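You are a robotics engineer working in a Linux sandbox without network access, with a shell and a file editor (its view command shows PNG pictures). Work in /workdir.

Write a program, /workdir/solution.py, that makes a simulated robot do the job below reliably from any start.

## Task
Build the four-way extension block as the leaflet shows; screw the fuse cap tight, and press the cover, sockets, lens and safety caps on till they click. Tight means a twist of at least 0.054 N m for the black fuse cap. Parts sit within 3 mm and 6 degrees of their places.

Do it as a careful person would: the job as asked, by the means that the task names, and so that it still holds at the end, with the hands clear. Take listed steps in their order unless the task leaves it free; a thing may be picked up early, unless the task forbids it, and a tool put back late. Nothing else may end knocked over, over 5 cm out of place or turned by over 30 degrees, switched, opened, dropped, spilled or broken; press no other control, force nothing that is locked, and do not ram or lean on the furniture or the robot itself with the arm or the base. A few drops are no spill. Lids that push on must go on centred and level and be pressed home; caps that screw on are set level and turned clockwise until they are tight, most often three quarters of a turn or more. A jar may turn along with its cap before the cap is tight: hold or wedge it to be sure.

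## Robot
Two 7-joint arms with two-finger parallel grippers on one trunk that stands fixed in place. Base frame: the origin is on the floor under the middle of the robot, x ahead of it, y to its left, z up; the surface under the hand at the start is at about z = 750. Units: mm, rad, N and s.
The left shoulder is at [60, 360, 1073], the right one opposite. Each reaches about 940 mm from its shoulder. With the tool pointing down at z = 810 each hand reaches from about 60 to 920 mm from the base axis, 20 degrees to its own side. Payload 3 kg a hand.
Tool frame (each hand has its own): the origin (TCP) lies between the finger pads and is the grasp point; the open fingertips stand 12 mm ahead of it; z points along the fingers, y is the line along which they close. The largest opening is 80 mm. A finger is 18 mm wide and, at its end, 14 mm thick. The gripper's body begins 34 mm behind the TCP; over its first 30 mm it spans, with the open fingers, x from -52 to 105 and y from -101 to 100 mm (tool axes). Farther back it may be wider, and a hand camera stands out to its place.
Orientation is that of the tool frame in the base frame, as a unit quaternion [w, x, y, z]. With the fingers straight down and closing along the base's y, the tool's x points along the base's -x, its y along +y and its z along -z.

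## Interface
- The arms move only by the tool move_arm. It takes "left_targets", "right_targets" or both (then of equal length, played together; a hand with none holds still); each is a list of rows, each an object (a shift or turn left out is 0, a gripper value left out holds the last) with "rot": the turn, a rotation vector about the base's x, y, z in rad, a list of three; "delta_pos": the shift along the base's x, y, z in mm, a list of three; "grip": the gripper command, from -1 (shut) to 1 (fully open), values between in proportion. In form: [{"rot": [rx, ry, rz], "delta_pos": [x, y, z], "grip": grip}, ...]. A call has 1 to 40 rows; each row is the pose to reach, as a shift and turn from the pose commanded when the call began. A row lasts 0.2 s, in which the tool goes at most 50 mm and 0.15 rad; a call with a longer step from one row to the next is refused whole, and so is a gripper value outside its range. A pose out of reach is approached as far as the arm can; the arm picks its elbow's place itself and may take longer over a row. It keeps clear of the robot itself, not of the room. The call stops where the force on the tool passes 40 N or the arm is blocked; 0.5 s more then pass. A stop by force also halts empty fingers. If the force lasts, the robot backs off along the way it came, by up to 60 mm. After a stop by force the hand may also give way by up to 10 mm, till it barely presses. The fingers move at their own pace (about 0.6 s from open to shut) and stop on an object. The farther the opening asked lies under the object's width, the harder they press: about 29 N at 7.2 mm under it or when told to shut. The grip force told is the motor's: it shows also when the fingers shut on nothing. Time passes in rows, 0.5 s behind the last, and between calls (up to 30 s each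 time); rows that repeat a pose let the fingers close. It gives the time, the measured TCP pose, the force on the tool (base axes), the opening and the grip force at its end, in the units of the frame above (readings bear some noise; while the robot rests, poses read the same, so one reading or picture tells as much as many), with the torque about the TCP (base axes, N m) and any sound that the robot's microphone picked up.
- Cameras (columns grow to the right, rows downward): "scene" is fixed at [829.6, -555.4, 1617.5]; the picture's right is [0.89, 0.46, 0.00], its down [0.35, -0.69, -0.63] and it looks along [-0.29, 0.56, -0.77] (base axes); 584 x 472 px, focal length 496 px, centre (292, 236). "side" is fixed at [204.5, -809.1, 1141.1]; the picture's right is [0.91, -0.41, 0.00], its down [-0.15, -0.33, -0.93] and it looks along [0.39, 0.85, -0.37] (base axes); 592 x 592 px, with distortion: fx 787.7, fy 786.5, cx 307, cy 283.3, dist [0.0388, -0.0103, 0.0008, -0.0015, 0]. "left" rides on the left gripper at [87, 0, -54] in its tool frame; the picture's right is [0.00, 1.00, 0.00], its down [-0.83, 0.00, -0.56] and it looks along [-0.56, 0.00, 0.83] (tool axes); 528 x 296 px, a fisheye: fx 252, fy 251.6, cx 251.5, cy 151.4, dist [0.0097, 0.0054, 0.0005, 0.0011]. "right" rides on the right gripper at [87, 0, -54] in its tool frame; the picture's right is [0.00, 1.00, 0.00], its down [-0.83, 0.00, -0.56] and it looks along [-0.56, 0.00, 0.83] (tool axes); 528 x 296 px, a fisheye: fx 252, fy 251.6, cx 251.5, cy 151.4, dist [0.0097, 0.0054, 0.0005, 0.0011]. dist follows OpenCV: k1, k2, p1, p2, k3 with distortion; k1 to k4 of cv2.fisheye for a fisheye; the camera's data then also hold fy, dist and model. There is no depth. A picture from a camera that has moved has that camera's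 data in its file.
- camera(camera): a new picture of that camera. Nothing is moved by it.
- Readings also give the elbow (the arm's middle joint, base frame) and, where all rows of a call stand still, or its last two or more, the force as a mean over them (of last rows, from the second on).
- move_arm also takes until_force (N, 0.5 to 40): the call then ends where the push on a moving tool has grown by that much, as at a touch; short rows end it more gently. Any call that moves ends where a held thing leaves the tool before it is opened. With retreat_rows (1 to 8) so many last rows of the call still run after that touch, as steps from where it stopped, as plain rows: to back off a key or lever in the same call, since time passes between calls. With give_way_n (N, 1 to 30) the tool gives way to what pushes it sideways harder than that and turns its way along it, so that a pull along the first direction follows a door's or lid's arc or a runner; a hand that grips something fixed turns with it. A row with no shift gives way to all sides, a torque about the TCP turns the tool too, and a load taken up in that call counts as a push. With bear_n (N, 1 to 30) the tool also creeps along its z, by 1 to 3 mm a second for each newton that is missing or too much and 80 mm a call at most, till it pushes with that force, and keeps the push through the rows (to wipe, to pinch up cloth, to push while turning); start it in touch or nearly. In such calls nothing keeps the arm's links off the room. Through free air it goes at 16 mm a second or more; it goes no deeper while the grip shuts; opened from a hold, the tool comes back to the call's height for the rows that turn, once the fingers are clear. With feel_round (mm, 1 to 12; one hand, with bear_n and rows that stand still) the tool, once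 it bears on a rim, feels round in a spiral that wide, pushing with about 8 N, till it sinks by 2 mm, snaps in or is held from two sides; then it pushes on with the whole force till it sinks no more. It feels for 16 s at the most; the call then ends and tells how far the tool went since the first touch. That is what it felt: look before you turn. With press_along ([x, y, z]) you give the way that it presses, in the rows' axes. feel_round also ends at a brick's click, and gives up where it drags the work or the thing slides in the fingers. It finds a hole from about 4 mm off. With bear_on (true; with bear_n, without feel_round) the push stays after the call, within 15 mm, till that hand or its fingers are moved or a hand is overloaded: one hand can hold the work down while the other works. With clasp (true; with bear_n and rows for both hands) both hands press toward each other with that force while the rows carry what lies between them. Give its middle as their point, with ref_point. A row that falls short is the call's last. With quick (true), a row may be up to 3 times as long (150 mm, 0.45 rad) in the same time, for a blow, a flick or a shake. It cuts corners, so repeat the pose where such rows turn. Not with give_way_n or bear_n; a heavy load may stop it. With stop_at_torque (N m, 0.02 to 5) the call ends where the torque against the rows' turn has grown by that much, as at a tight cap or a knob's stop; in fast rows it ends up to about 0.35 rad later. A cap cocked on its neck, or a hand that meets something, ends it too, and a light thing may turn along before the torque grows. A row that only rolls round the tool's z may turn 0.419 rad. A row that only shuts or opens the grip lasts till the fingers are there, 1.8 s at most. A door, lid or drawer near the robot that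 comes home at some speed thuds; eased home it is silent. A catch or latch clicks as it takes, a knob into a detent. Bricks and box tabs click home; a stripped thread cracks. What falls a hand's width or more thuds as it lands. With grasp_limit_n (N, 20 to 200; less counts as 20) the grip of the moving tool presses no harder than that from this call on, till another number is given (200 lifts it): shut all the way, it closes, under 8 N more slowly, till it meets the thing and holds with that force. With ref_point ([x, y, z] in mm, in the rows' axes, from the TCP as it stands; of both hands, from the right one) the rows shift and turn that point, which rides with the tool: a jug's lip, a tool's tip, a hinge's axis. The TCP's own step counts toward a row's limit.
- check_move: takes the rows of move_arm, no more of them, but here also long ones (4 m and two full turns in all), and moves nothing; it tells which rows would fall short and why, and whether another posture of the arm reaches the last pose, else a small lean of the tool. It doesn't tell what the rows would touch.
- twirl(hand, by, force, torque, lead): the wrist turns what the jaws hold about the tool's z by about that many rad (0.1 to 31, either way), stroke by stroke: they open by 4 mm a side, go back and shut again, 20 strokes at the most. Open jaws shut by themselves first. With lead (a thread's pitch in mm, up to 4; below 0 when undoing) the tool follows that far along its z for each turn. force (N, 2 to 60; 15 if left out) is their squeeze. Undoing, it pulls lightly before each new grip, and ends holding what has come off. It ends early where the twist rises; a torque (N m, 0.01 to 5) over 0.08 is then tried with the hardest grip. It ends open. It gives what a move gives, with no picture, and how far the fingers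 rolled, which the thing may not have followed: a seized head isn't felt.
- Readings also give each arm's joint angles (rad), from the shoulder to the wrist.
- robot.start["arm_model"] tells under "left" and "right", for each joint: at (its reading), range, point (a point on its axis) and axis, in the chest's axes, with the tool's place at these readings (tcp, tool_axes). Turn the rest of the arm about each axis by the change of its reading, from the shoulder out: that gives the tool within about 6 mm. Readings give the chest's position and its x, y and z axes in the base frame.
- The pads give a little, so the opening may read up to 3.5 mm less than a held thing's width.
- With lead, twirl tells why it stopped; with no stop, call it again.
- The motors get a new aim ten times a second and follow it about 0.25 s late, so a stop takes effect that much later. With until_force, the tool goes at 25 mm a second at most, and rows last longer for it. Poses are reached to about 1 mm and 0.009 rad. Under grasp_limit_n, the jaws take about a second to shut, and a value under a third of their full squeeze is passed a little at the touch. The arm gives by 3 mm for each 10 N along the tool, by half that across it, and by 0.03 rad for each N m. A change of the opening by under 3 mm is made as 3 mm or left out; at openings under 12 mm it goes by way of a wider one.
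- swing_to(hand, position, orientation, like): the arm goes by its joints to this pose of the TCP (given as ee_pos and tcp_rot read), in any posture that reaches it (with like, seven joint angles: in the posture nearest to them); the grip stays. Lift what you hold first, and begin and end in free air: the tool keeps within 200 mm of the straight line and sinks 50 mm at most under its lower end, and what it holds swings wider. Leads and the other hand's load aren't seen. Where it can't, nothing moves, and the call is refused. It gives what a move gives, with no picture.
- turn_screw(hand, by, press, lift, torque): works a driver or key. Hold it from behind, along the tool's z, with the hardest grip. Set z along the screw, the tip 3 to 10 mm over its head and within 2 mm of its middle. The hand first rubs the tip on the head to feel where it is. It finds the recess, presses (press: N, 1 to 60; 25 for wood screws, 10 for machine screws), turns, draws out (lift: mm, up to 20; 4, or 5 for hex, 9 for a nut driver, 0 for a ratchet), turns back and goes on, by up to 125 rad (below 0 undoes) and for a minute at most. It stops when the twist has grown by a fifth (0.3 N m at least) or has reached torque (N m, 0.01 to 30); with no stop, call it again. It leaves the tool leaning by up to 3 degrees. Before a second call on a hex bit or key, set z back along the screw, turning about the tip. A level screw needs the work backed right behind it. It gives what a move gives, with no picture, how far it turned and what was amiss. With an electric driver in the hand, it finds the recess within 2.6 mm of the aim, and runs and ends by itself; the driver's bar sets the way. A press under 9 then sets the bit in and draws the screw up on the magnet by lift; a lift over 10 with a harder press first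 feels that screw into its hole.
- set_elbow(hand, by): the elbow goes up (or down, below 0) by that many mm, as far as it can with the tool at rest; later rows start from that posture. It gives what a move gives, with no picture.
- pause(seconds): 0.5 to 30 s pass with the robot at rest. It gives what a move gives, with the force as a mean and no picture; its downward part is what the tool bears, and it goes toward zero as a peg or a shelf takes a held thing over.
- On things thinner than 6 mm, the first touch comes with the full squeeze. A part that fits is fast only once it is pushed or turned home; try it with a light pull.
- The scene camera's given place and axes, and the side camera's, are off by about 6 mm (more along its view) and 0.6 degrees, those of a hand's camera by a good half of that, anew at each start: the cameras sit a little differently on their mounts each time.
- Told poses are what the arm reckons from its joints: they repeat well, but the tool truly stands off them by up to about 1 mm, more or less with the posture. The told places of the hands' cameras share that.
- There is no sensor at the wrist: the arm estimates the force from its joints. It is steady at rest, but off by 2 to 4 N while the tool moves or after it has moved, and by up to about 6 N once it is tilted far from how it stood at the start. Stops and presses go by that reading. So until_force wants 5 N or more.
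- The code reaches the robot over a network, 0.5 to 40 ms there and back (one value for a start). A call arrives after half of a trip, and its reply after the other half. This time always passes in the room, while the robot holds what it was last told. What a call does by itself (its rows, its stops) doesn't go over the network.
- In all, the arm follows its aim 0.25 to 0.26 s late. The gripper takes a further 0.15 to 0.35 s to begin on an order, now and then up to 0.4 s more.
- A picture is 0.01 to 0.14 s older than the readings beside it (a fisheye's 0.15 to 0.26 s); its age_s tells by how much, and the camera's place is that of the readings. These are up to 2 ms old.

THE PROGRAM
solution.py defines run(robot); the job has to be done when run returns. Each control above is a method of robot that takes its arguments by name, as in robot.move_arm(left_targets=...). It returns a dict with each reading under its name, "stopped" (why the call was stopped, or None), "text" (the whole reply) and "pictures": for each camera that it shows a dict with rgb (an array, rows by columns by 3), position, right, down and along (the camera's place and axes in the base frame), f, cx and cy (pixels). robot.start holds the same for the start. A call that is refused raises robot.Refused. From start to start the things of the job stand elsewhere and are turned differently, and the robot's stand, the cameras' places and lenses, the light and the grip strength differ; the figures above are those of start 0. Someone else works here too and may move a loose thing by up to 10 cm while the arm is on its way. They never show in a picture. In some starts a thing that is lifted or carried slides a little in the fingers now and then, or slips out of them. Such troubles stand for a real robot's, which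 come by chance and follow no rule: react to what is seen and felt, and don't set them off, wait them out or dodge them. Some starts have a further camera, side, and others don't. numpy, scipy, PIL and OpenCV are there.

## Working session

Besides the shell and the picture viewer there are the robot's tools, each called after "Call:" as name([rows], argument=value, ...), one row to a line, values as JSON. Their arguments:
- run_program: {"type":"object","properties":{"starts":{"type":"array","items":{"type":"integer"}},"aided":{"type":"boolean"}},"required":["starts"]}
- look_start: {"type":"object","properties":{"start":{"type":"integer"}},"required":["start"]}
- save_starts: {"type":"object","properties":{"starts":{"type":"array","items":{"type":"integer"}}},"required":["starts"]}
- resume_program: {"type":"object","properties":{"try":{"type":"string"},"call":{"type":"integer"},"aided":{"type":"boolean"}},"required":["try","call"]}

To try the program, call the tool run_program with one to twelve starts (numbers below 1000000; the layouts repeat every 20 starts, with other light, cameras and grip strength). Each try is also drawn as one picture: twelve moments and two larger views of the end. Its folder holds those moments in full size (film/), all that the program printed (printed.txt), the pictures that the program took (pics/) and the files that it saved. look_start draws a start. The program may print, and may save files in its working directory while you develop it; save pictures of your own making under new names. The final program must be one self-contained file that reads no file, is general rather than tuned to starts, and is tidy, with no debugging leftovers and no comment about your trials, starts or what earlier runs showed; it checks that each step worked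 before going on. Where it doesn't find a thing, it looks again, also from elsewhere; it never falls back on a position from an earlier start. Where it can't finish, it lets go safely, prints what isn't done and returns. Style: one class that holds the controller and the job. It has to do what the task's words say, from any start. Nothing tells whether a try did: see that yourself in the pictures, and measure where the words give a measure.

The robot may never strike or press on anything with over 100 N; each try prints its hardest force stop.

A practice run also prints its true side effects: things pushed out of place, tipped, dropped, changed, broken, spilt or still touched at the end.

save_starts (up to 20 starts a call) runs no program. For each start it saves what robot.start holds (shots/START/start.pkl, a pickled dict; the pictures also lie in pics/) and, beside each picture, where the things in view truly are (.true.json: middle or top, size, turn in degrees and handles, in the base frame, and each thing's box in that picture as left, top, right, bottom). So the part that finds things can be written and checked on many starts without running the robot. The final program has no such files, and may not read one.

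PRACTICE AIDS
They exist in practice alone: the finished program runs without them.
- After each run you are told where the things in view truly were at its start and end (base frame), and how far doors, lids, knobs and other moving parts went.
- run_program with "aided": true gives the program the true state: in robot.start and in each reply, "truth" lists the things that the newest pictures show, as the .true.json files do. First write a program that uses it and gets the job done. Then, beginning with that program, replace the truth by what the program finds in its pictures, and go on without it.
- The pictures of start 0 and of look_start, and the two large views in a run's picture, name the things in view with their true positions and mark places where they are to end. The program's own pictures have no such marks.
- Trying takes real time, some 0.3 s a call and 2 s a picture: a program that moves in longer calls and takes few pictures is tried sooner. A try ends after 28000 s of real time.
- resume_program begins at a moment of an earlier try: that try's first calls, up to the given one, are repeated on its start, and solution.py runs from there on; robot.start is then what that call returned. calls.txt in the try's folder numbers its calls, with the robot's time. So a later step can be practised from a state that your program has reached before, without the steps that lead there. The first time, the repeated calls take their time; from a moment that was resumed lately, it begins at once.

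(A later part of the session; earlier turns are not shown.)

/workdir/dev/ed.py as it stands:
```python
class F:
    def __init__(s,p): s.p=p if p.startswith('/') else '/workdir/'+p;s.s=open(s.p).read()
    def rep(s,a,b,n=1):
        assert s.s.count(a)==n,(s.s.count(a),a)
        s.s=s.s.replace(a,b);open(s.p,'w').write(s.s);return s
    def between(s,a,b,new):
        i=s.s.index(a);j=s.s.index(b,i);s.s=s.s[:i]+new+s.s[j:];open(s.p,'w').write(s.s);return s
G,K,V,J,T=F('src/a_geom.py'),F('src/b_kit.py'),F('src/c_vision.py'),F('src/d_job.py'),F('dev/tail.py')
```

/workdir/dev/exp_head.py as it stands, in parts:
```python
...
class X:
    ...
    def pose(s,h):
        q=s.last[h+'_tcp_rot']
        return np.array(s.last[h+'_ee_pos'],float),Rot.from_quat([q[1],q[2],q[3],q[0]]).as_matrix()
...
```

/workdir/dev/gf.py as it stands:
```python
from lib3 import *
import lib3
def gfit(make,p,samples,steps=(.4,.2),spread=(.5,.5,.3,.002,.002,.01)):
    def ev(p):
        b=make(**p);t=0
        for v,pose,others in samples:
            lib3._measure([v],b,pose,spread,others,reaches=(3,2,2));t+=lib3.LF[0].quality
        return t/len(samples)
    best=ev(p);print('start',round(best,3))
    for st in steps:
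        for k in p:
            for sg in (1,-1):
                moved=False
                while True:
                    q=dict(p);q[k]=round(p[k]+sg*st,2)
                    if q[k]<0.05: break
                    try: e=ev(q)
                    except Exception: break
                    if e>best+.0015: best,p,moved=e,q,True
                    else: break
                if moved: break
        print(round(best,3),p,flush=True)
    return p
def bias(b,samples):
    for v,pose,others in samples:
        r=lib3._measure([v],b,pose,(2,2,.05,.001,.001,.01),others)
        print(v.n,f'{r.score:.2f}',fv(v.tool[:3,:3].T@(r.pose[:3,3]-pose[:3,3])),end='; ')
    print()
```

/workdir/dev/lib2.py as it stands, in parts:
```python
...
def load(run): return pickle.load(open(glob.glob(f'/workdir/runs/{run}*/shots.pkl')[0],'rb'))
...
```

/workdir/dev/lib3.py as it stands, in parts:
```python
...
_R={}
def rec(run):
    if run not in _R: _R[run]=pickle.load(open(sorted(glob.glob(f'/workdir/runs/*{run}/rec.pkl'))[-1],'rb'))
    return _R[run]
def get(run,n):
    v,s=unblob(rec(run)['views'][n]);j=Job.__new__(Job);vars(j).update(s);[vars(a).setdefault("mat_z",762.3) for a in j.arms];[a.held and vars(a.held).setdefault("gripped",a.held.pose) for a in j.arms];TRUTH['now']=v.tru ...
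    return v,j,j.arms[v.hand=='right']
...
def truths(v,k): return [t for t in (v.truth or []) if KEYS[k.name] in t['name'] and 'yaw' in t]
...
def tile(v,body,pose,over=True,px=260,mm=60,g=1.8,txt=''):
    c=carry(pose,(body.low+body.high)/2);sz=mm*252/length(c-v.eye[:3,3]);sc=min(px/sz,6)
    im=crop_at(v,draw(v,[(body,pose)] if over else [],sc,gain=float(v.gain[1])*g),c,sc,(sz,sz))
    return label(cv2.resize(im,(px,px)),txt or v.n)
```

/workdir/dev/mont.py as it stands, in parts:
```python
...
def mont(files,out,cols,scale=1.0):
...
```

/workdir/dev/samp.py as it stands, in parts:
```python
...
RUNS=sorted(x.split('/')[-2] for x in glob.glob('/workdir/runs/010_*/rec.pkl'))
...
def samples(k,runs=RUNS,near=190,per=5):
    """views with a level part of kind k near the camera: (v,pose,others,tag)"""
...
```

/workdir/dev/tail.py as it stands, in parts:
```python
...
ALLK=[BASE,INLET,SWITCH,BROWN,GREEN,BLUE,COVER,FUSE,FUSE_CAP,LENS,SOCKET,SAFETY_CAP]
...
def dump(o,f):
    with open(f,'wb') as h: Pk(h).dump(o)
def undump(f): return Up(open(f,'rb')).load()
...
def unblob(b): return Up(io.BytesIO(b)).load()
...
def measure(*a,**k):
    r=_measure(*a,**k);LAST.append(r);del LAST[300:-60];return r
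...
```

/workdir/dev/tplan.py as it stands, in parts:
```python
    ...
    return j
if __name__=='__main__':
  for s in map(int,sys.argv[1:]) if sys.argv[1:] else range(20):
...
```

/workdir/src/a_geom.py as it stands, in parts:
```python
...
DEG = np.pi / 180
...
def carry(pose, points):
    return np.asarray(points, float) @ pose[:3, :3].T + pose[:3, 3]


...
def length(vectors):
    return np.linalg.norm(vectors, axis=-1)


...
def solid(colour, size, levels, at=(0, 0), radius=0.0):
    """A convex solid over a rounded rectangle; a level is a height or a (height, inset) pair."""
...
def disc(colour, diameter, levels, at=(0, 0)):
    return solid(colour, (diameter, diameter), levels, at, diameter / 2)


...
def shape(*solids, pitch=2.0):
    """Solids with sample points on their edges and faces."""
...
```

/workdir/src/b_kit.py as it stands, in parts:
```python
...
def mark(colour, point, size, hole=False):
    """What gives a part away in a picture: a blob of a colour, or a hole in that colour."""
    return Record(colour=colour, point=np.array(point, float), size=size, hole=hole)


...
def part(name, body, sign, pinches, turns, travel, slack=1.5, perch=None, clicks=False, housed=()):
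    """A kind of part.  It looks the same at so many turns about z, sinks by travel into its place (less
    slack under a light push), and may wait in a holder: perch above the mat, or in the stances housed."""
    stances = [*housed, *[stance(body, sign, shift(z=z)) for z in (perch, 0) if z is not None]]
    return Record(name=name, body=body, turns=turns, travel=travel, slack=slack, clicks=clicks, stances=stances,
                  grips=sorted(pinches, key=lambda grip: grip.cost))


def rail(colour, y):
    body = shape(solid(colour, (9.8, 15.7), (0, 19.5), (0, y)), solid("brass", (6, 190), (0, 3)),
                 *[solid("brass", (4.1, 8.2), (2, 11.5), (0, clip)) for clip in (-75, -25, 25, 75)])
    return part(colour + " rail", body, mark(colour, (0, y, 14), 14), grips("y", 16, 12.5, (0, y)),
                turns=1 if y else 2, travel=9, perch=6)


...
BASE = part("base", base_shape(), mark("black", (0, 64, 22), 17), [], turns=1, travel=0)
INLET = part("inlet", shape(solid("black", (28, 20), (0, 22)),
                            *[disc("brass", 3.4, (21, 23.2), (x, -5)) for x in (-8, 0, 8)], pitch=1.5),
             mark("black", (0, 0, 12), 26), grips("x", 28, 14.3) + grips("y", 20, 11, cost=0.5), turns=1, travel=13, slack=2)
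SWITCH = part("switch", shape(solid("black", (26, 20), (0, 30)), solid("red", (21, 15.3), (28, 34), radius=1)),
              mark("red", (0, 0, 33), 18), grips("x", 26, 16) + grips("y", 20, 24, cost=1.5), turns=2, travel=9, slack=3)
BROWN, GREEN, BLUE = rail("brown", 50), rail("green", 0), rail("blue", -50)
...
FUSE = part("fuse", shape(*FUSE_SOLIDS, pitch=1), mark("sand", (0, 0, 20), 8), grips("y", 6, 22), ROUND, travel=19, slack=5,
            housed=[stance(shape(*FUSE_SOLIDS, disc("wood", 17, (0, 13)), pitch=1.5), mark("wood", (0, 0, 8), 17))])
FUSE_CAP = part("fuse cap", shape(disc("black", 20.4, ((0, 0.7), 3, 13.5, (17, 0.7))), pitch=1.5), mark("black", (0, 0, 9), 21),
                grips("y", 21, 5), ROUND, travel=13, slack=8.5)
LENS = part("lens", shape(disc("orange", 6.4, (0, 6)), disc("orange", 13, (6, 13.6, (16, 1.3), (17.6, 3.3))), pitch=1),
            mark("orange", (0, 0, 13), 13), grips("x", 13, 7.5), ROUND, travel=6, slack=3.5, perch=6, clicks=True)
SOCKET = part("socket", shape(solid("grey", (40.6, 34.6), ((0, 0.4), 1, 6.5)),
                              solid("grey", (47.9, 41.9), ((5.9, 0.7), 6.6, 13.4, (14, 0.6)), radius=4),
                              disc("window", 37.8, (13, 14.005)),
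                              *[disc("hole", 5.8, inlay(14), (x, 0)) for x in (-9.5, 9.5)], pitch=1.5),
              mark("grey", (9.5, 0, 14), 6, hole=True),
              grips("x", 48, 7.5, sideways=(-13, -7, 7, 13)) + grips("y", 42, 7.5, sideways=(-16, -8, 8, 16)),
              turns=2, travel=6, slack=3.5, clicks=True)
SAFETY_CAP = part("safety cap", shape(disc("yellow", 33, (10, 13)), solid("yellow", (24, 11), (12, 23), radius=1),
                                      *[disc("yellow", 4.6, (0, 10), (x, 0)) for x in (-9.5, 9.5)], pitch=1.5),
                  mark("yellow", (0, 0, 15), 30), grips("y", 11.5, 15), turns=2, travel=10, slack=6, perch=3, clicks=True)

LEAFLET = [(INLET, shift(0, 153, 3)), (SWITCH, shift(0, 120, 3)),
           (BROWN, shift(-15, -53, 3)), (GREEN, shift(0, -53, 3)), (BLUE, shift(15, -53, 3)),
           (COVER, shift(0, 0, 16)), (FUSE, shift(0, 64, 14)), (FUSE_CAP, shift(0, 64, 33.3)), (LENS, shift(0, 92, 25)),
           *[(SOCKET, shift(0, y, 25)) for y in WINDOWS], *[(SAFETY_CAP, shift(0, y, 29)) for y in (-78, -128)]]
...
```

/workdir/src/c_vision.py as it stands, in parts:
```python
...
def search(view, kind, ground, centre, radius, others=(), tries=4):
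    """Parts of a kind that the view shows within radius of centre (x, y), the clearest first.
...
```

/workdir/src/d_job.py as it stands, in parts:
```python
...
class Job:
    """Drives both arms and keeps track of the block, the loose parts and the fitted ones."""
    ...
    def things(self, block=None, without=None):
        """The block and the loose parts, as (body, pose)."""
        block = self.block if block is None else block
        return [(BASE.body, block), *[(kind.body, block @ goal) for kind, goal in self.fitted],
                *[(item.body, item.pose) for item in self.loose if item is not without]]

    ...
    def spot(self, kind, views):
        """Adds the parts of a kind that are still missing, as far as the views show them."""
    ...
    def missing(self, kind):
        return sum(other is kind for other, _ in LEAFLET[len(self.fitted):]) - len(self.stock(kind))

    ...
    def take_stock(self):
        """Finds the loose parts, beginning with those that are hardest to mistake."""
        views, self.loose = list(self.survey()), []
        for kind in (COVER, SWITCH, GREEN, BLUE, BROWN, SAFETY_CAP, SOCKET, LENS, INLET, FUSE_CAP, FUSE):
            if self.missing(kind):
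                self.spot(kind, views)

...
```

View /workdir/tmp/m.png

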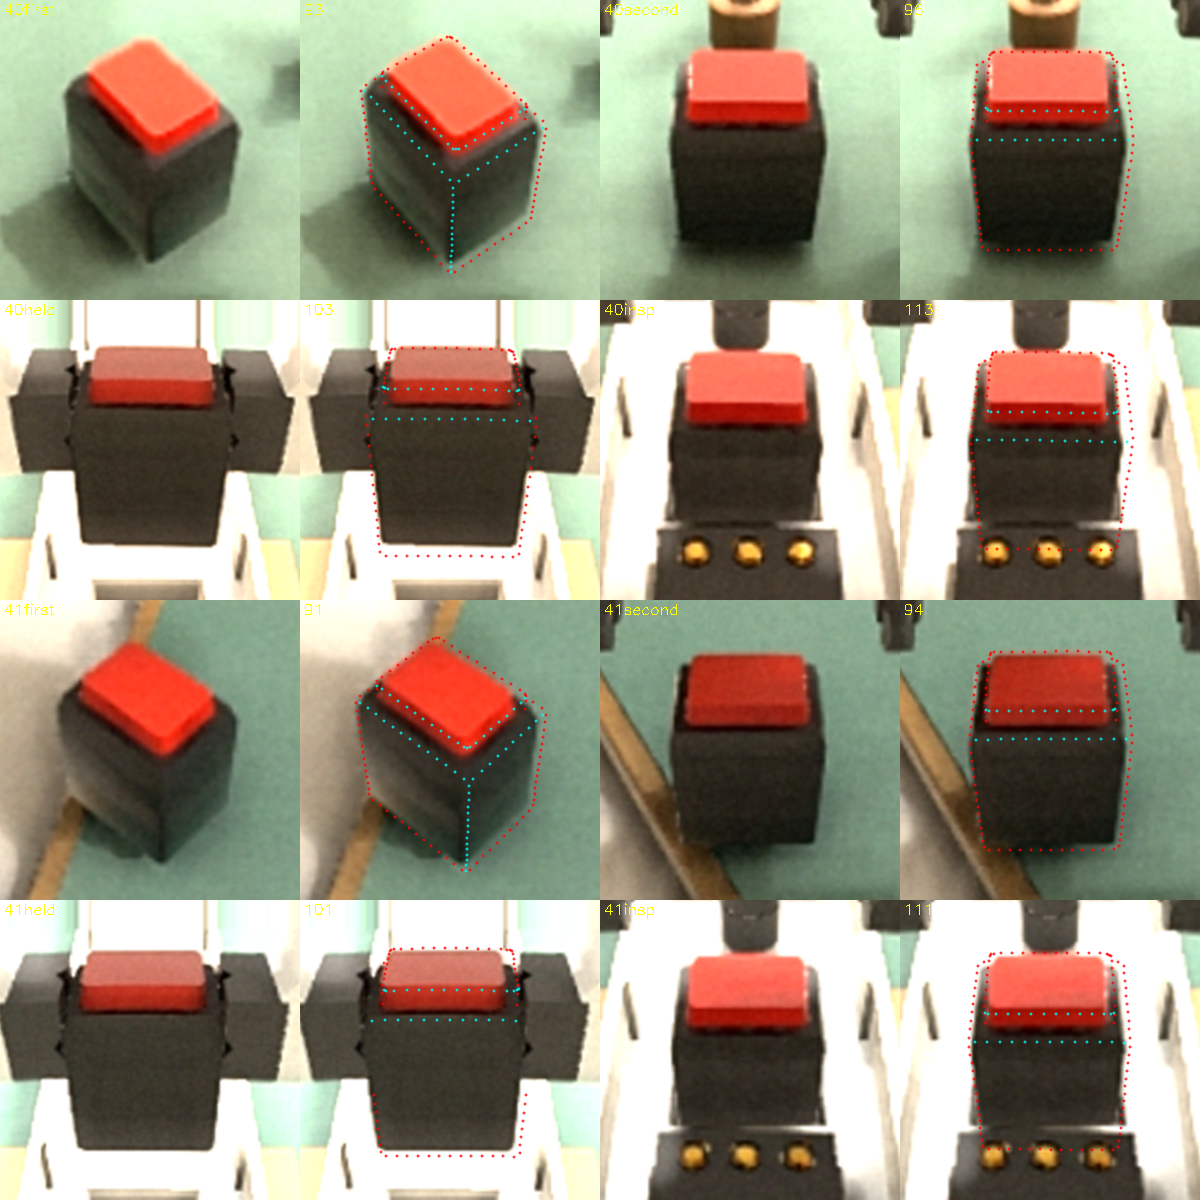

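```bash
cd /workdir/dev && cat > t2.py <<'E'
from samp import *
S=undump('/workdir/tmp/S_switch.pkl')
def mk(w,d,h,bw,bd,bh,r,ins): return shape(solid("black", (w, d), (0, h)), solid("red", (bw, bd), (h, (bh,ins)), radius=r),pitch=1.5)
p=gfit(mk,dict(w=25.2,d=19.2,h=30,bw=20.5,bd=14,bh=34,r=1.5,ins=.25),S,spread=(.8,.8,.3,.002,.002,.02))
bias(mk(**p),S)
E
export OMP_NUM_THREADS=1; time python3 t2.py &
cat > t1.py <<'E'
from samp import *
for k in (INLET,LENS,SAFETY_CAP,FUSE_CAP,FUSE,BROWN,GREEN,BLUE,SOCKET):
    S=samples(k);dump(S,f'/workdir/tmp/S_{k.name}.pkl')
    sc={}
    for v,p,o in S: sc.setdefault(v.tag,[]).append(measure([v],k.body,p,(.8,.8,.3,.002,.002,.02),o).score)
    print(k.name,len(S),{t:' '.join(f'{x:.2f}'[1:] for x in s) for t,s in sc.items()})
E
python3 t1.py; wait
```

```text
start 0.639
0.703 {'w': 25.2, 'd': 18.4, 'h': 30, 'bw': 19.7, 'bd': 14, 'bh': 34, 'r': 1.9, 'ins': 0.25}
0.712 {'w': 25.2, 'd': 18.2, 'h': 30, 'bw': 19.9, 'bd': 14, 'bh': 34, 'r': 2.1, 'ins': 0.25}
93 0.56 (-1.0 0.2 -0.0); 96 0.57 (-1.0 0.6 -0.0); 103 0.56 (-1.8 -0.0 -0.0); 113 0.65 (-1.0 1.0 0.0); 91 0.64 (-0.4 0.6 -0.0); 94 0.65 (-0.2 0.5 -0.0); 101 0.65 (-0.2 1.2 -0.0); 111 0.70 (-0.5 0.2 -0.0); 92 0.00 (0.0 0.0 0.0); 101 0.65 (-0.0 -0.2 0.0); 108 0.60 (0.5 0.2 0.0); 123 0.62 (0.0 -0.1 0.0); 289 0.45 (1.2 1.1 -0.0); 310 0.66 (1.9 -0.3 -0.0); 317 0.57 (1.8 0.0 0.0); 327 0.63 (1.6 0.9 0.0); 100 0.45 (0.7 0.1 -0.0); 115 0.70 (-0.0 -0.1 -0.0); 123 0.53 (-1.0 0.4 0.0); 137 0.54 (0.2 0.4 0.0); 90 0.55 (0.5 0.0 -0.0); 94 0.68 (0.6 0.2 0.0); 102 0.63 (0.8 0.6 0.0); 112 0.65 (1.0 -0.0 0.0); 90 0.55 (0.4 0.3 0.0); 93 0.58 (0.1 0.1 -0.0); 110 0.67 (-0.1 0.6 0.0); 191 0.66 (-1.0 0.2 -0.0); 102 0.51 (-0.1 -1.5 0.0); 106 0.68 (1.8 0.3 0.0); 114 0.55 (0.1 -0.1 0.0); 128 0.64 (-0.8 -1.2 -0.0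); 90 0.55 (-0.2 -0.5 -0.0); 93 0.71 (0.1 -0.1 -0.0); 101 0.63 (-0.1 -0.0 0.0); 111 0.65 (-0.2 0.5 0.0); 
inlet 38 {'first': '.53 .71 .77 .67 .52 .64 .66 .59 .55 .61 .63', 'second': '.76 .74 .66 .17 .74 .70 .69 .73 .58 .55 .64', 'held': '.50 .54 .48 .64 .29 .61 .64 .34', 'insp': '.36 .49 .53 .56 .55 .52 .52 .61'}
lens 20 {'first': '.59 .57 .51 .53 .56', 'second': '.54 .61 .66 .66 .49', 'held': '.50 .16 .43 .49 .42', 'insp': '.49 .32 .31 .42 .22'}
safety cap 20 {'first': '.57 .48 .40 .56 .59', 'second': '.45 .44 .41 .64 .54', 'held': '.50 .36 .31 .49 .39', 'insp': '.72 .60 .51 .67 .49'}
fuse cap 20 {'first': '.62 .65 .55 .69 .67', 'second': '.59 .60 .33 .61 .66', 'held': '.75 .70 .67 .74 .76', 'insp': '.70 .73 .57 .76 .54'}
fuse 20 {'first': '.19 .19 .19 .19 .19', 'second': '.25 .23 .22 .26 .25', 'held': '.41 .50 .38 .45 .55', 'insp': '.67 .71 .69 .70 .71'}
brown rail 18 {'first': '.44 .44 .41 .42 .43', 'second': '.52 .50 .41 .51 .45', 'held': '.57 .55 .53 .62', 'insp': '.50 .47 .41 .49'}
green rail 19 {'first': '.46 .50 .47 .51 .50', 'second': '.65 .60 .47 .55 .56', 'held': '.66 .56 .60 .68', 'insp': '.59 .65 .56 .65 .62'}
blue rail 20 {'first': '.50 .54 .49 .49 .52', 'second': '.66 .64 .52 .58 .59', 'held': '.63 .53 .24 .67 .71', 'insp': '.65 .66 .54 .63 .53'}
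socket 20 {'first': '.67 .56 .66 .65 .67', 'second': '.67 .71 .62 .70 .59', 'held': '.54 .36 .51 .00 .00', 'insp': '.70 .37 .65 .63 .40'}
real	0m23.611s
user	0m23.332s
sys	0m0.113s
```

```bash
cd /workdir/dev && python3 - <<'E'
from ed import *
K.rep('''solid("black", (26, 20), (0, 30)), solid("red", (21, 15.3), (28, 34), radius=1)),''','''solid("black", (25.2, 18.3), (0, 30)),
                              solid("red", (19.9, 14), (30, (34, 0.25)), radius=2), pitch=1.5),''')
E
cat > t1.py <<'E'
from samp import *
ims=[]
for k,mm in ((LENS,32),(SAFETY_CAP,48),(INLET,50)):
    S=undump(f'/workdir/tmp/S_{k.name}.pkl')
    print(truths(S[0][0],k)[:1],truths(S[0][0],SWITCH))
    for v,p,o in S[:6]:
        r=measure([v],k.body,p,(.8,.8,.3,.002,.002,.02),o)
        ims+=[tile(v,k.body,r.pose,False,px=230,mm=mm,g=1.5,txt=v.run+v.tag),tile(v,k.body,r.pose,px=230,mm=mm,g=1.5,txt=f'{r.score:.2f}')]
mont(ims,'/workdir/tmp/m.png',6)
E
export OMP_NUM_THREADS=1; time python3 t1.py
```

```text
[{'name': 'orange pilot lens', 'centre': [700.0, -225.0, 777.0], 'size': [13.0, 13.0, 18.0], 'yaw': -90.0, 'tilt': 0, 'foot_top_z': [768.0, 786.0]}] [{'name': 'red push switch', 'centre': [580.0, 170.0, 782.0], 'size': [20.0, 26.0, 34.0], 'yaw': -90.0, 'tilt': 0, 'foot_top_z': [765.0, 799.0]}]
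[{'name': 'yellow safety cap', 'centre': [444.0, -280.0, 762.0], 'size': [33.0, 33.0, 23.0], 'yaw': -159.0, 'tilt': 0, 'foot_top_z': [750.0, 773.0]}] [{'name': 'red push switch', 'centre': [579.0, 171.0, 782.0], 'size': [20.0, 26.0, 34.0], 'yaw': -90.0, 'tilt': 0, 'foot_top_z': [765.0, 799.0]}]
[{'name': 'black mains inlet', 'centre': [744.0, 474.0, 773.0], 'size': [20.0, 28.0, 23.0], 'yaw': 57.0, 'tilt': 0, 'foot_top_z': [762.0, 785.0]}] [{'name': 'red push switch', 'centre': [695.0, 325.0, 779.0], 'size': [20.0, 26.0, 34.0], 'yaw': -90.0, 'tilt': 0, 'foot_top_z': [762.0, 796.0]}]
real	0m2.138s
user	0m2.013s
sys	0m0.158s
```

View /workdir/tmp/m.png

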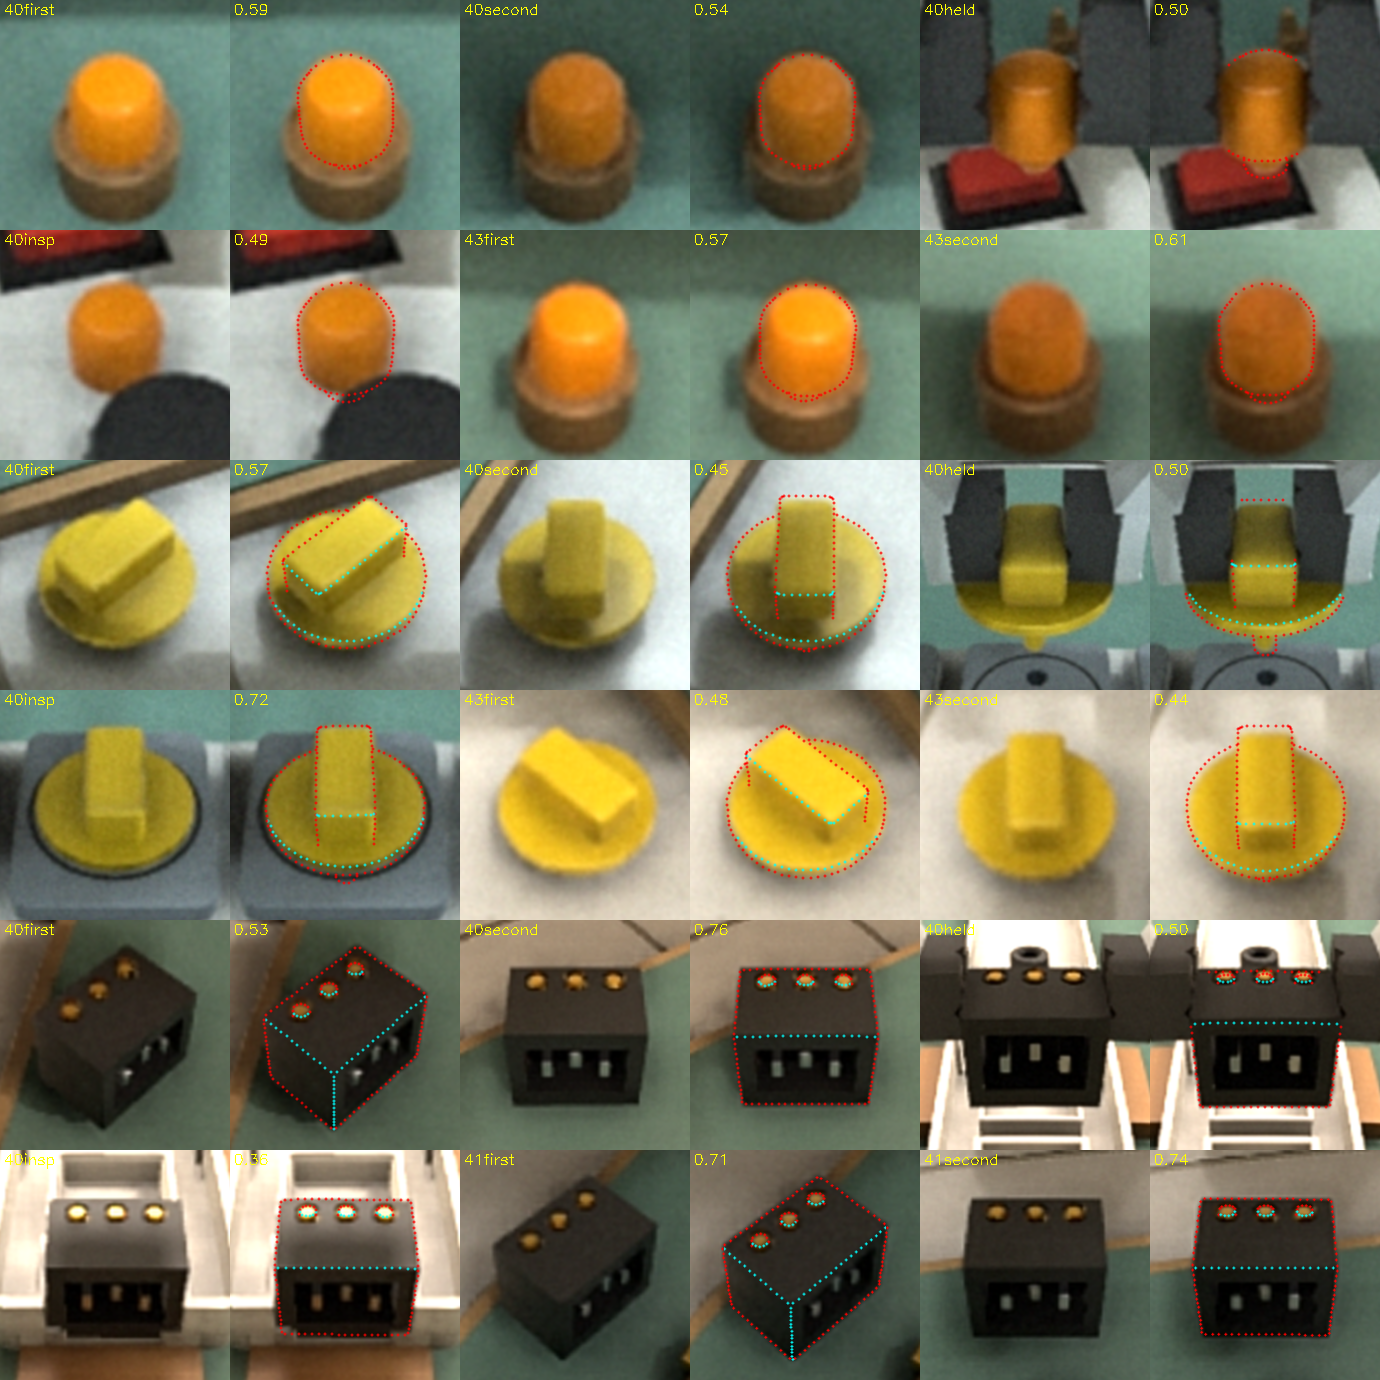

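```bash
cd /workdir/dev && cat > t2.py <<'E'
from samp import *
sp=(.8,.8,.3,.002,.002,.02)
def L(*ks): return sum((undump(f'/workdir/tmp/S_{k}.pkl') for k in ks),[])
if sys.argv[1]=='a':
    def mk(D,z0,z1,i0,tw,td,h,r,ins,pd,pin): return shape(disc("yellow", D, ((z0,i0), z1)), solid("yellow", (tw, td), (z1-.5, h-1,(h,ins)), radius=r),*[disc("yellow", pd, ((0,pin),2, z0), (x, 0)) for x in (-9.5, 9.5)], pitch=1.5)
    S=L('safety cap');p=gfit(mk,dict(D=32.5,z0=10.4,z1=12.5,i0=.1,tw=23.5,td=11,h=22.5,r=1.5,ins=.5,pd=4.2,pin=.6),S,spread=sp);bias(mk(**p),S)
    def mk(sd,D,z0,z1,i1,i2,h,si): return shape(disc("orange", sd, ((0,si),2, z0)), disc("orange", D, (z0, z1, (16, i1), (h, i2))), pitch=1)
    S=L('lens');p=gfit(mk,dict(sd=6.4,D=13,z0=6,z1=13.6,i1=1.3,i2=3.3,h=17.6,si=.5),S,spread=sp);bias(mk(**p),S)
else:
    def mk(w,d,h,sd,sh,sx,sy,ow,z0,z1): return shape(solid("black", (w, d), (0, h)),solid("hole",(ow,2),(z0,z1),(0,d/2-.98)),*[disc("brass", sd, (21, sh), (x, -sy)) for x in (-sx, 0, sx)], pitch=1.5)
    S=L('inlet');p=gfit(mk,dict(w=28,d=20,h=22,sd=3.8,sh=23,sx=8,sy=5,ow=21,z0=3,z1=18),S,spread=sp);bias(mk(**p),S)
    def mk(w,d,h,bw,bl,bh,cw,cd,ch,z0): return shape(solid("green", (w, d), (z0, h), (0, 0)), solid("brass", (bw, bl), (0, bh)),*[solid("brass", (cw, cd), (2, ch), (0, clip)) for clip in (-75, -25, 25, 75)])
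    S=L('green rail');p=gfit(mk,dict(w=9.8,d=15.7,h=19.5,bw=6,bl=190,bh=3,cw=4.1,cd=8.2,ch=11.5,z0=.1),S,spread=sp);bias(mk(**p),S)
E
export OMP_NUM_THREADS=1; python3 t2.py a > ../tmp/a.txt & python3 t2.py b; wait; cat ../tmp/a.txt
```

```text
start 0.616
0.759 {'w': 28, 'd': 20.4, 'h': 22.8, 'sd': 3.4, 'sh': 23.4, 'sx': 8, 'sy': 5, 'ow': 20.6, 'z0': 5.0, 'z1': 17.2}
0.78 {'w': 28, 'd': 20.0, 'h': 22.8, 'sd': 3.0, 'sh': 23.6, 'sx': 8, 'sy': 5, 'ow': 20.6, 'z0': 5.0, 'z1': 17.2}
67 0.55 (-1.2 -0.6 -0.0); 70 0.79 (-0.4 -0.8 -0.0); 78 0.66 (-1.4 0.2 -0.0); 90 0.44 (-1.3 0.7 -0.0); 67 0.69 (-0.8 0.3 -0.0); 70 0.76 (-1.0 -0.2 -0.0); 78 0.66 (-0.7 0.7 -0.0); 88 0.60 (-0.5 0.4 -0.0); 67 0.70 (-0.1 -0.4 -0.0); 70 0.68 (0.6 -0.4 -0.1); 77 0.71 (-1.2 0.1 0.1); 89 0.57 (-0.5 -0.2 0.1); 67 0.66 (0.4 0.6 0.0); 67 0.55 (0.2 0.3 0.0); 198 0.17 (0.1 0.1 0.0); 268 0.89 (-0.9 1.1 0.0); 276 0.74 (1.0 0.5 0.0); 67 0.65 (0.3 0.1 -0.0); 76 0.86 (-0.0 0.1 0.0); 83 0.46 (-0.3 0.4 0.0); 96 0.63 (0.0 -0.6 0.0); 67 0.63 (0.4 0.1 0.0); 70 0.71 (0.4 0.1 0.0); 87 0.62 (0.9 0.3 0.0); 67 0.57 (-0.3 0.4 -0.0); 70 0.77 (-0.3 0.4 -0.0); 77 0.74 (0.4 0.0 0.0); 87 0.60 (0.1 0.8 -0.0); 67 0.62 (-0.7 0.2 -0.0); 70 0.70 (-0.6 -0.2 -0.0); 75 0.65 (-0.2 -1.4 0.0); 78 0.62 (-1.1 -0.3 0.0); 85 0.65 (-1.2 -0.8 0.0); 99 0.58 (-1.5 -1.1 0.0); 67 0.73 (-0.4 -0.3 -0.0); 70 0.78 (-0.4 -0.3 -0.0); 77 0.61 (-0.2 0.3 -0.0); 87 0.68 (-0.2 -0.3 -0.0); 
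start 0.71
0.724 {'w': 9.4, 'd': 15.7, 'h': 19.1, 'bw': 6, 'bl': 190, 'bh': 3, 'cw': 4.1, 'cd': 8.2, 'ch': 11.5, 'z0': 0.1}
0.726 {'w': 9.4, 'd': 15.7, 'h': 19.1, 'bw': 6, 'bl': 190, 'bh': 3, 'cw': 4.1, 'cd': 8.0, 'ch': 11.5, 'z0': 0.1}
286 0.47 (-1.6 0.1 0.0); 289 0.64 (-1.4 -0.5 -0.0); 296 0.64 (-1.2 -0.6 -0.0); 310 0.59 (-0.8 -0.7 -0.0); 149 0.52 (-0.1 -0.4 -0.0); 152 0.60 (-0.3 -0.3 0.0); 159 0.53 (-0.5 -0.4 0.0); 169 0.68 (0.5 0.3 -0.1); 227 0.48 (0.1 -0.0 -0.0); 230 0.49 (-0.1 0.2 -0.0); 237 0.62 (-1.1 0.6 -0.0); 247 0.59 (-0.2 0.2 -0.0); 198 0.52 (-0.0 0.1 -0.0); 201 0.55 (-0.1 0.2 -0.0); 324 0.64 (-1.2 0.9 -0.0); 154 0.51 (-0.3 -1.3 -0.0); 157 0.57 (0.8 -1.6 -0.0); 164 0.67 (0.2 -0.9 -0.0); 179 0.65 (1.1 -0.9 0.0); 
start 0.612
0.742 {'D': 32.9, 'z0': 9.6, 'z1': 12.1, 'i0': 0.1, 'tw': 23.5, 'td': 11.8, 'h': 22.1, 'r': 1.5, 'ins': 0.9, 'pd': 4.2, 'pin': 0.6}
0.754 {'D': 32.9, 'z0': 9.4, 'z1': 12.1, 'i0': 0.1, 'tw': 23.9, 'td': 11.8, 'h': 22.1, 'r': 1.5, 'ins': 0.9, 'pd': 4.2, 'pin': 0.6}
561 0.63 (0.0 -0.1 -0.0); 564 0.51 (0.2 -0.1 0.0); 571 0.67 (0.3 0.0 0.0); 582 0.65 (0.5 -0.8 -0.0); 443 0.61 (1.0 0.3 0.0); 446 0.52 (0.5 0.2 0.0); 453 0.47 (1.3 -0.7 0.0); 464 0.69 (1.6 -0.0 -0.0); 544 0.40 (0.3 0.2 -0.0); 547 0.49 (0.2 0.2 -0.0); 565 0.55 (0.1 0.6 -0.0); 579 0.50 (-0.4 -0.2 -0.0); 564 0.67 (-0.2 -0.8 0.0); 567 0.73 (-0.6 -0.5 -0.0); 574 0.65 (-0.9 0.5 -0.0); 585 0.65 (-0.2 0.3 -0.0); 456 0.63 (-0.4 -0.4 -0.0); 459 0.69 (-0.1 -0.4 -0.0); 466 0.44 (-0.8 -0.7 -0.0); 481 0.59 (0.5 -0.3 -0.0); 
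start 0.802
0.835 {'sd': 5.2, 'D': 13, 'z0': 5.6, 'z1': 12.8, 'i1': 1.3, 'i2': 2.9, 'h': 17.6, 'si': 0.5}
0.856 {'sd': 5.4, 'D': 12.6, 'z0': 5.4, 'z1': 12.8, 'i1': 1.1, 'i2': 2.9, 'h': 17.8, 'si': 0.5}
412 0.66 (0.0 -0.2 0.0); 415 0.56 (0.0 -0.5 -0.0); 422 0.72 (-0.1 -0.2 0.0); 433 0.56 (-0.4 -0.6 0.0); 314 0.57 (1.0 -0.4 -0.1); 317 0.58 (1.3 -0.6 -0.2); 324 0.38 (1.7 0.1 -0.2); 338 0.45 (0.6 0.7 -0.1); 371 0.54 (0.0 0.4 -0.1); 374 0.55 (0.2 -0.3 0.1); 382 0.59 (0.2 0.1 0.0); 411 0.36 (-0.7 0.3 -0.0); 433 0.56 (-0.9 -0.9 -0.0); 436 0.59 (-1.3 0.1 -0.0); 443 0.68 (-1.0 0.4 0.0); 454 0.49 (-1.4 -0.8 -0.0); 300 0.58 (0.2 -0.2 0.0); 308 0.56 (-0.6 1.5 -0.5); 317 0.30 (-0.2 1.0 -0.2); 348 0.31 (0.7 1.0 0.6); 
```

```bash
cd /workdir/dev && python3 - <<'E'
from ed import *
K.rep('''shape(solid("black", (28, 20), (0, 22)),
                            *[disc("brass", 3.4, (21, 23.2), (x, -5)) for x in (-8, 0, 8)], pitch=1.5),''','''shape(solid("black", (28, 20), (0, 22.6)), solid("window", (20.6, 2), (5, 17.2), (0, 9.02)),
                            *[disc("brass", 3.2, (21, 23.4), (x, -5)) for x in (-8, 0, 8)], pitch=1.5),''')
K.rep('''solid(colour, (9.8, 15.7), (0, 19.5), (0, y))''','''solid(colour, (9.5, 15.7), (0, 19.3), (0, y))''')
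K.rep('''disc("orange", 6.4, (0, 6)), disc("orange", 13, (6, 13.6, (16, 1.3), (17.6, 3.3))), pitch=1),''','''disc("orange", 5.4, ((0, 0.5), 2, 6)),
                          disc("orange", 12.7, (5.6, 12.8, (16, 1.1), (17.8, 2.9))), pitch=1),''')
K.between('''SAFETY_CAP = part(''','''                  mark("yellow"''','''SAFETY_CAP = part("safety cap", shape(disc("yellow", 33, (9.6, 12.3)),
                                      solid("yellow", (24, 11.8), (12, 21.3, (22.3, 0.9)), radius=1.5),
                                      *[disc("yellow", 4.2, ((0, 0.6), 2, 10), (x, 0)) for x in (-9.5, 9.5)], pitch=1.5),
''')
E
cat > bench.py <<'E'
from samp import *
def cache():
    D={}
    for r in RUNS:
        R=rec(r);sv=[];fs_=[]
        for n in sorted(R['views']):
            v,j,arm=get(r,n)
            if 'survey' in v.who and len(sv)<8: sv.append(R['views'][n])
            elif v.who.endswith('take') and arm.opening>75: fs_.append(R['views'][n])
        D[r]=(sv,fs_);_R.clear()
    pickle.dump(D,open('/workdir/tmp/bench.pkl','wb'))
def un(b):
    v,s=unblob(b);j=Job.__new__(Job);vars(j).update(s);return v,j
def err(it,k,T):
    m=carry(it.pose,(k.body.low+k.body.high)/2)
    if not T: return 999,0
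    t=min(T,key=lambda t:length(m-t['centre']));p=360/k.turns
    return length(m-t['centre']),(0 if k.turns>4 else abs((np.arctan2(it.pose[1,0],it.pose[0,0])/DEG-t['yaw']-90+p/2)%p-p/2))
if __name__=='__main__':
    if sys.argv[1]=='cache': cache();sys.exit()
    D=pickle.load(open('/workdir/tmp/bench.pkl','rb'))
    kinds=[k for k in ALLK[1:] if k.name.replace(' ','_') in sys.argv[2:] or len(sys.argv)==2]
    if sys.argv[1]=='survey':
        for r,(sv,_) in D.items():
            vs=[un(b)[0] for b in sv];j=un(sv[-1])[1];j.survey=lambda:vs;t0=time.process_time()
            if len(kinds)>8: j.take_stock()
            else:
                j.loose=[]
                for k in kinds: j.spot(k,vs)
            o=[]
            for it in j.loose:
                e,y=err(it,it.kind,sum((truths(v,it.kind) for v in vs),[]))
                o.append(f"{it.kind.name[:2]}{it.score*100:.0f}"+(f"!({e:.0f},{y:.0f})" if e>4 or y>8 else ''))
            print(r[-2:],' '.join(o),[k.name for k in kinds if j.missing(k)] or '',f'{time.process_time()-t0:.0f}s',flush=True)
    if sys.argv[1]=='first':
        for k in kinds:
            o=[];t0=time.process_time()
            for r,(_,fs_) in D.items():
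                for b in fs_:
                    v,j=un(b)
                    if LEAFLET[len(j.fitted)][0] is not k: continue
                    T=[t for t in truths(v,k) if length(np.array(t['centre'])[:2]-v.tool[:2,3])<60]
                    if not T: continue
                    t=min(T,key=lambda t:length(np.array(t['centre'])-v.tool[:3,3]));c=np.array(t['centre'])
                    if abs(c[0]-j.block[0,3])<30 and abs(c[1]-j.block[1,3])<170: continue
                    oth=[x for x in j.things() if length(x[1][:2,3]-c[:2])>20]
                    f=search(v,k,j.ground,c[:2]+3,20+k.body.span.max()/4,oth)
                    if not f: o.append(f'{r[-2:]}:{v.n}NONE');continue
                    e,y=err(f[0],k,[t]);o.append(f"{f[0].score*100:.0f}"+(f"!({r[-2:]}:{v.n} {e:.0f},{y:.0f},t{t['tilt']})" if e>3 or y>6 else ''))
            print(k.name,' '.join(o),f'{time.process_time()-t0:.0f}s',flush=True)
E
export OMP_NUM_THREADS=1; python3 bench.py cache; python3 bench.py survey > ../tmp/a.txt & python3 bench.py first; wait; cat ../tmp/a.txt
```

```text
Traceback (most recent call last):
  File "/workdir/dev/bench.py", line 20, in <module>
    if sys.argv[1]=='cache': cache();sys.exit()
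                             ~~~~~^^
  File "/workdir/dev/bench.py", line 10, in cache
    D[r]=(sv,fs_);_R.clear()
                  ^^
NameError: name '_R' is not defined. Did you mean: 'R'?
Traceback (most recent call last):
  File "/workdir/dev/bench.py", line 21, in <module>
    D=pickle.load(open('/workdir/tmp/bench.pkl','rb'))
                  ~~~~^^^^^^^^^^^^^^^^^^^^^^^^^^^^^^^
FileNotFoundError: [Errno 2] No such file or directory: '/workdir/tmp/bench.pkl'
Traceback (most recent call last):
  File "/workdir/dev/bench.py", line 21, in <module>
    D=pickle.load(open('/workdir/tmp/bench.pkl','rb'))
                  ~~~~^^^^^^^^^^^^^^^^^^^^^^^^^^^^^^^
FileNotFoundError: [Errno 2] No such file or directory: '/workdir/tmp/bench.pkl'
```

```bash
cd /workdir/dev && sed -i '1a from lib3 import _R' bench.py; export OMP_NUM_THREADS=1; python3 bench.py cache; python3 bench.py survey > ../tmp/a.txt & python3 bench.py first; wait; cat ../tmp/a.txt
```

```text
inlet 34!(40:67 2,7,t0) 56 17!(44:67 13,80,t0) 17!(44:99 13,81,t0) 45:67NONE 45:99NONE 45:131NONE 45:163NONE 45:195NONE 45:201NONE 15!(48:67 7,66,t0) 48:73NONE 63 27!(50:67 7,0,t0) 57 34!(51:78 6,90,t0) 23!(51:89 6,90,t90) 31!(51:95 3,177,t90) 30!(51:191 3,87,t90) 28!(51:197 3,84,t90) 28!(51:203 3,87,t90) 63 28!(56:67 1,7,t0) 6s
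switch 58 63 46 53 54 57 46 54 54 54 55 51 56 3s
brown rail 47 46 44 45 45 4s
green rail 48 43!(43:149 7,0,t0) 47!(48:227 7,0,t0) 52 43!(49:294 12,2,t3) 51 5s
blue rail 50 56 50 51 53 4s
cover 79 69 64 62 71 12s
fuse 23 52 46 51 54 1s
fuse cap 64 67 24!(43:285 6,0,t0) 54 60 68 68 68 1s
lens 63 63 62!(48:371 7,0,t0) 48 53 59 63 1s
socket 66 65 67 34!(40:536 6,2,t13) 56 68 65 62 49 66 55 54 71 65 63 65 67 66 68 65 57 13s
safety cap 57 62!(40:585 4,1,t0) 48 58!(43:467 3,1,t0) 37 53 52 56 59 57 3s
40 co77 sw72 gr66!(7,0) bl65 br51 sa66 sa58 so85 so66 so56 so55!(7,4) le39!(4,0) in47 fu67 fu55  26s
41 co81 sw57 gr69 bl68 br47 sa67 sa66 so65 so65 so57 so56 le35 in54 fu65 fu61  26s
43 co81 sw61 gr68 bl64 br64!(6,0) sa71 sa59!(1,14) so61 so59 so53 so47 le64!(7,0) in45!(1,179) fu63 fu60  26s
44 co76 sw62 gr69!(6,0) bl66 br24 sa68 sa67 so61 so54 so51 so46!(5,8) le59!(7,0) in27!(7,1) fu68 fu56  28s
45 co82 sw58 gr56 bl70 br49!(8,0) sa67 sa67 so81 so66 so64 so63 le74!(8,0) in65 fu70 fu55  24s
47 co74 sw69 gr67!(7,0) bl63 br53 sa64 sa56 so73 so63 so59 so56 le57!(7,0) in63 fu66 fu58  24s
48 co62 sw57 gr66!(6,0) bl65!(8,0) br43!(8,0) sa60 sa49 so61 so57 so51 so49 le50!(7,0) in26!(6,90) fu52 fu51  25s
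49 co86 sw64 gr69!(6,0) bl67 br54 sa69 sa52 so70 so67 so60 so56 le68!(8,0) in52 fu70 fu57  26s
50 co78 sw71 gr68!(7,0) bl68 br58 sa65!(5,3) sa53 so78 so68 so55 so52!(7,4) le49!(8,0) in48!(1,179) fu70 fu61  26s
51 co81 sw61 gr68 bl65 br44 sa67 sa60 so64 so63 so59 so57 le51!(8,0) in23!(6,89) fu70 fu55  26s
54 co83 sw61 gr68 bl67!(7,0) br43!(7,0) sa69 sa64 so68 so63 so58 so50 le60!(8,0) in32!(10,0) fu64 fu55  27s
56 co83 sw70 gr69 bl64 br48 sa70 sa63!(6,4) so82 so69 so63 so61 le44!(10,0) in66 fu73 fu54  28s
```

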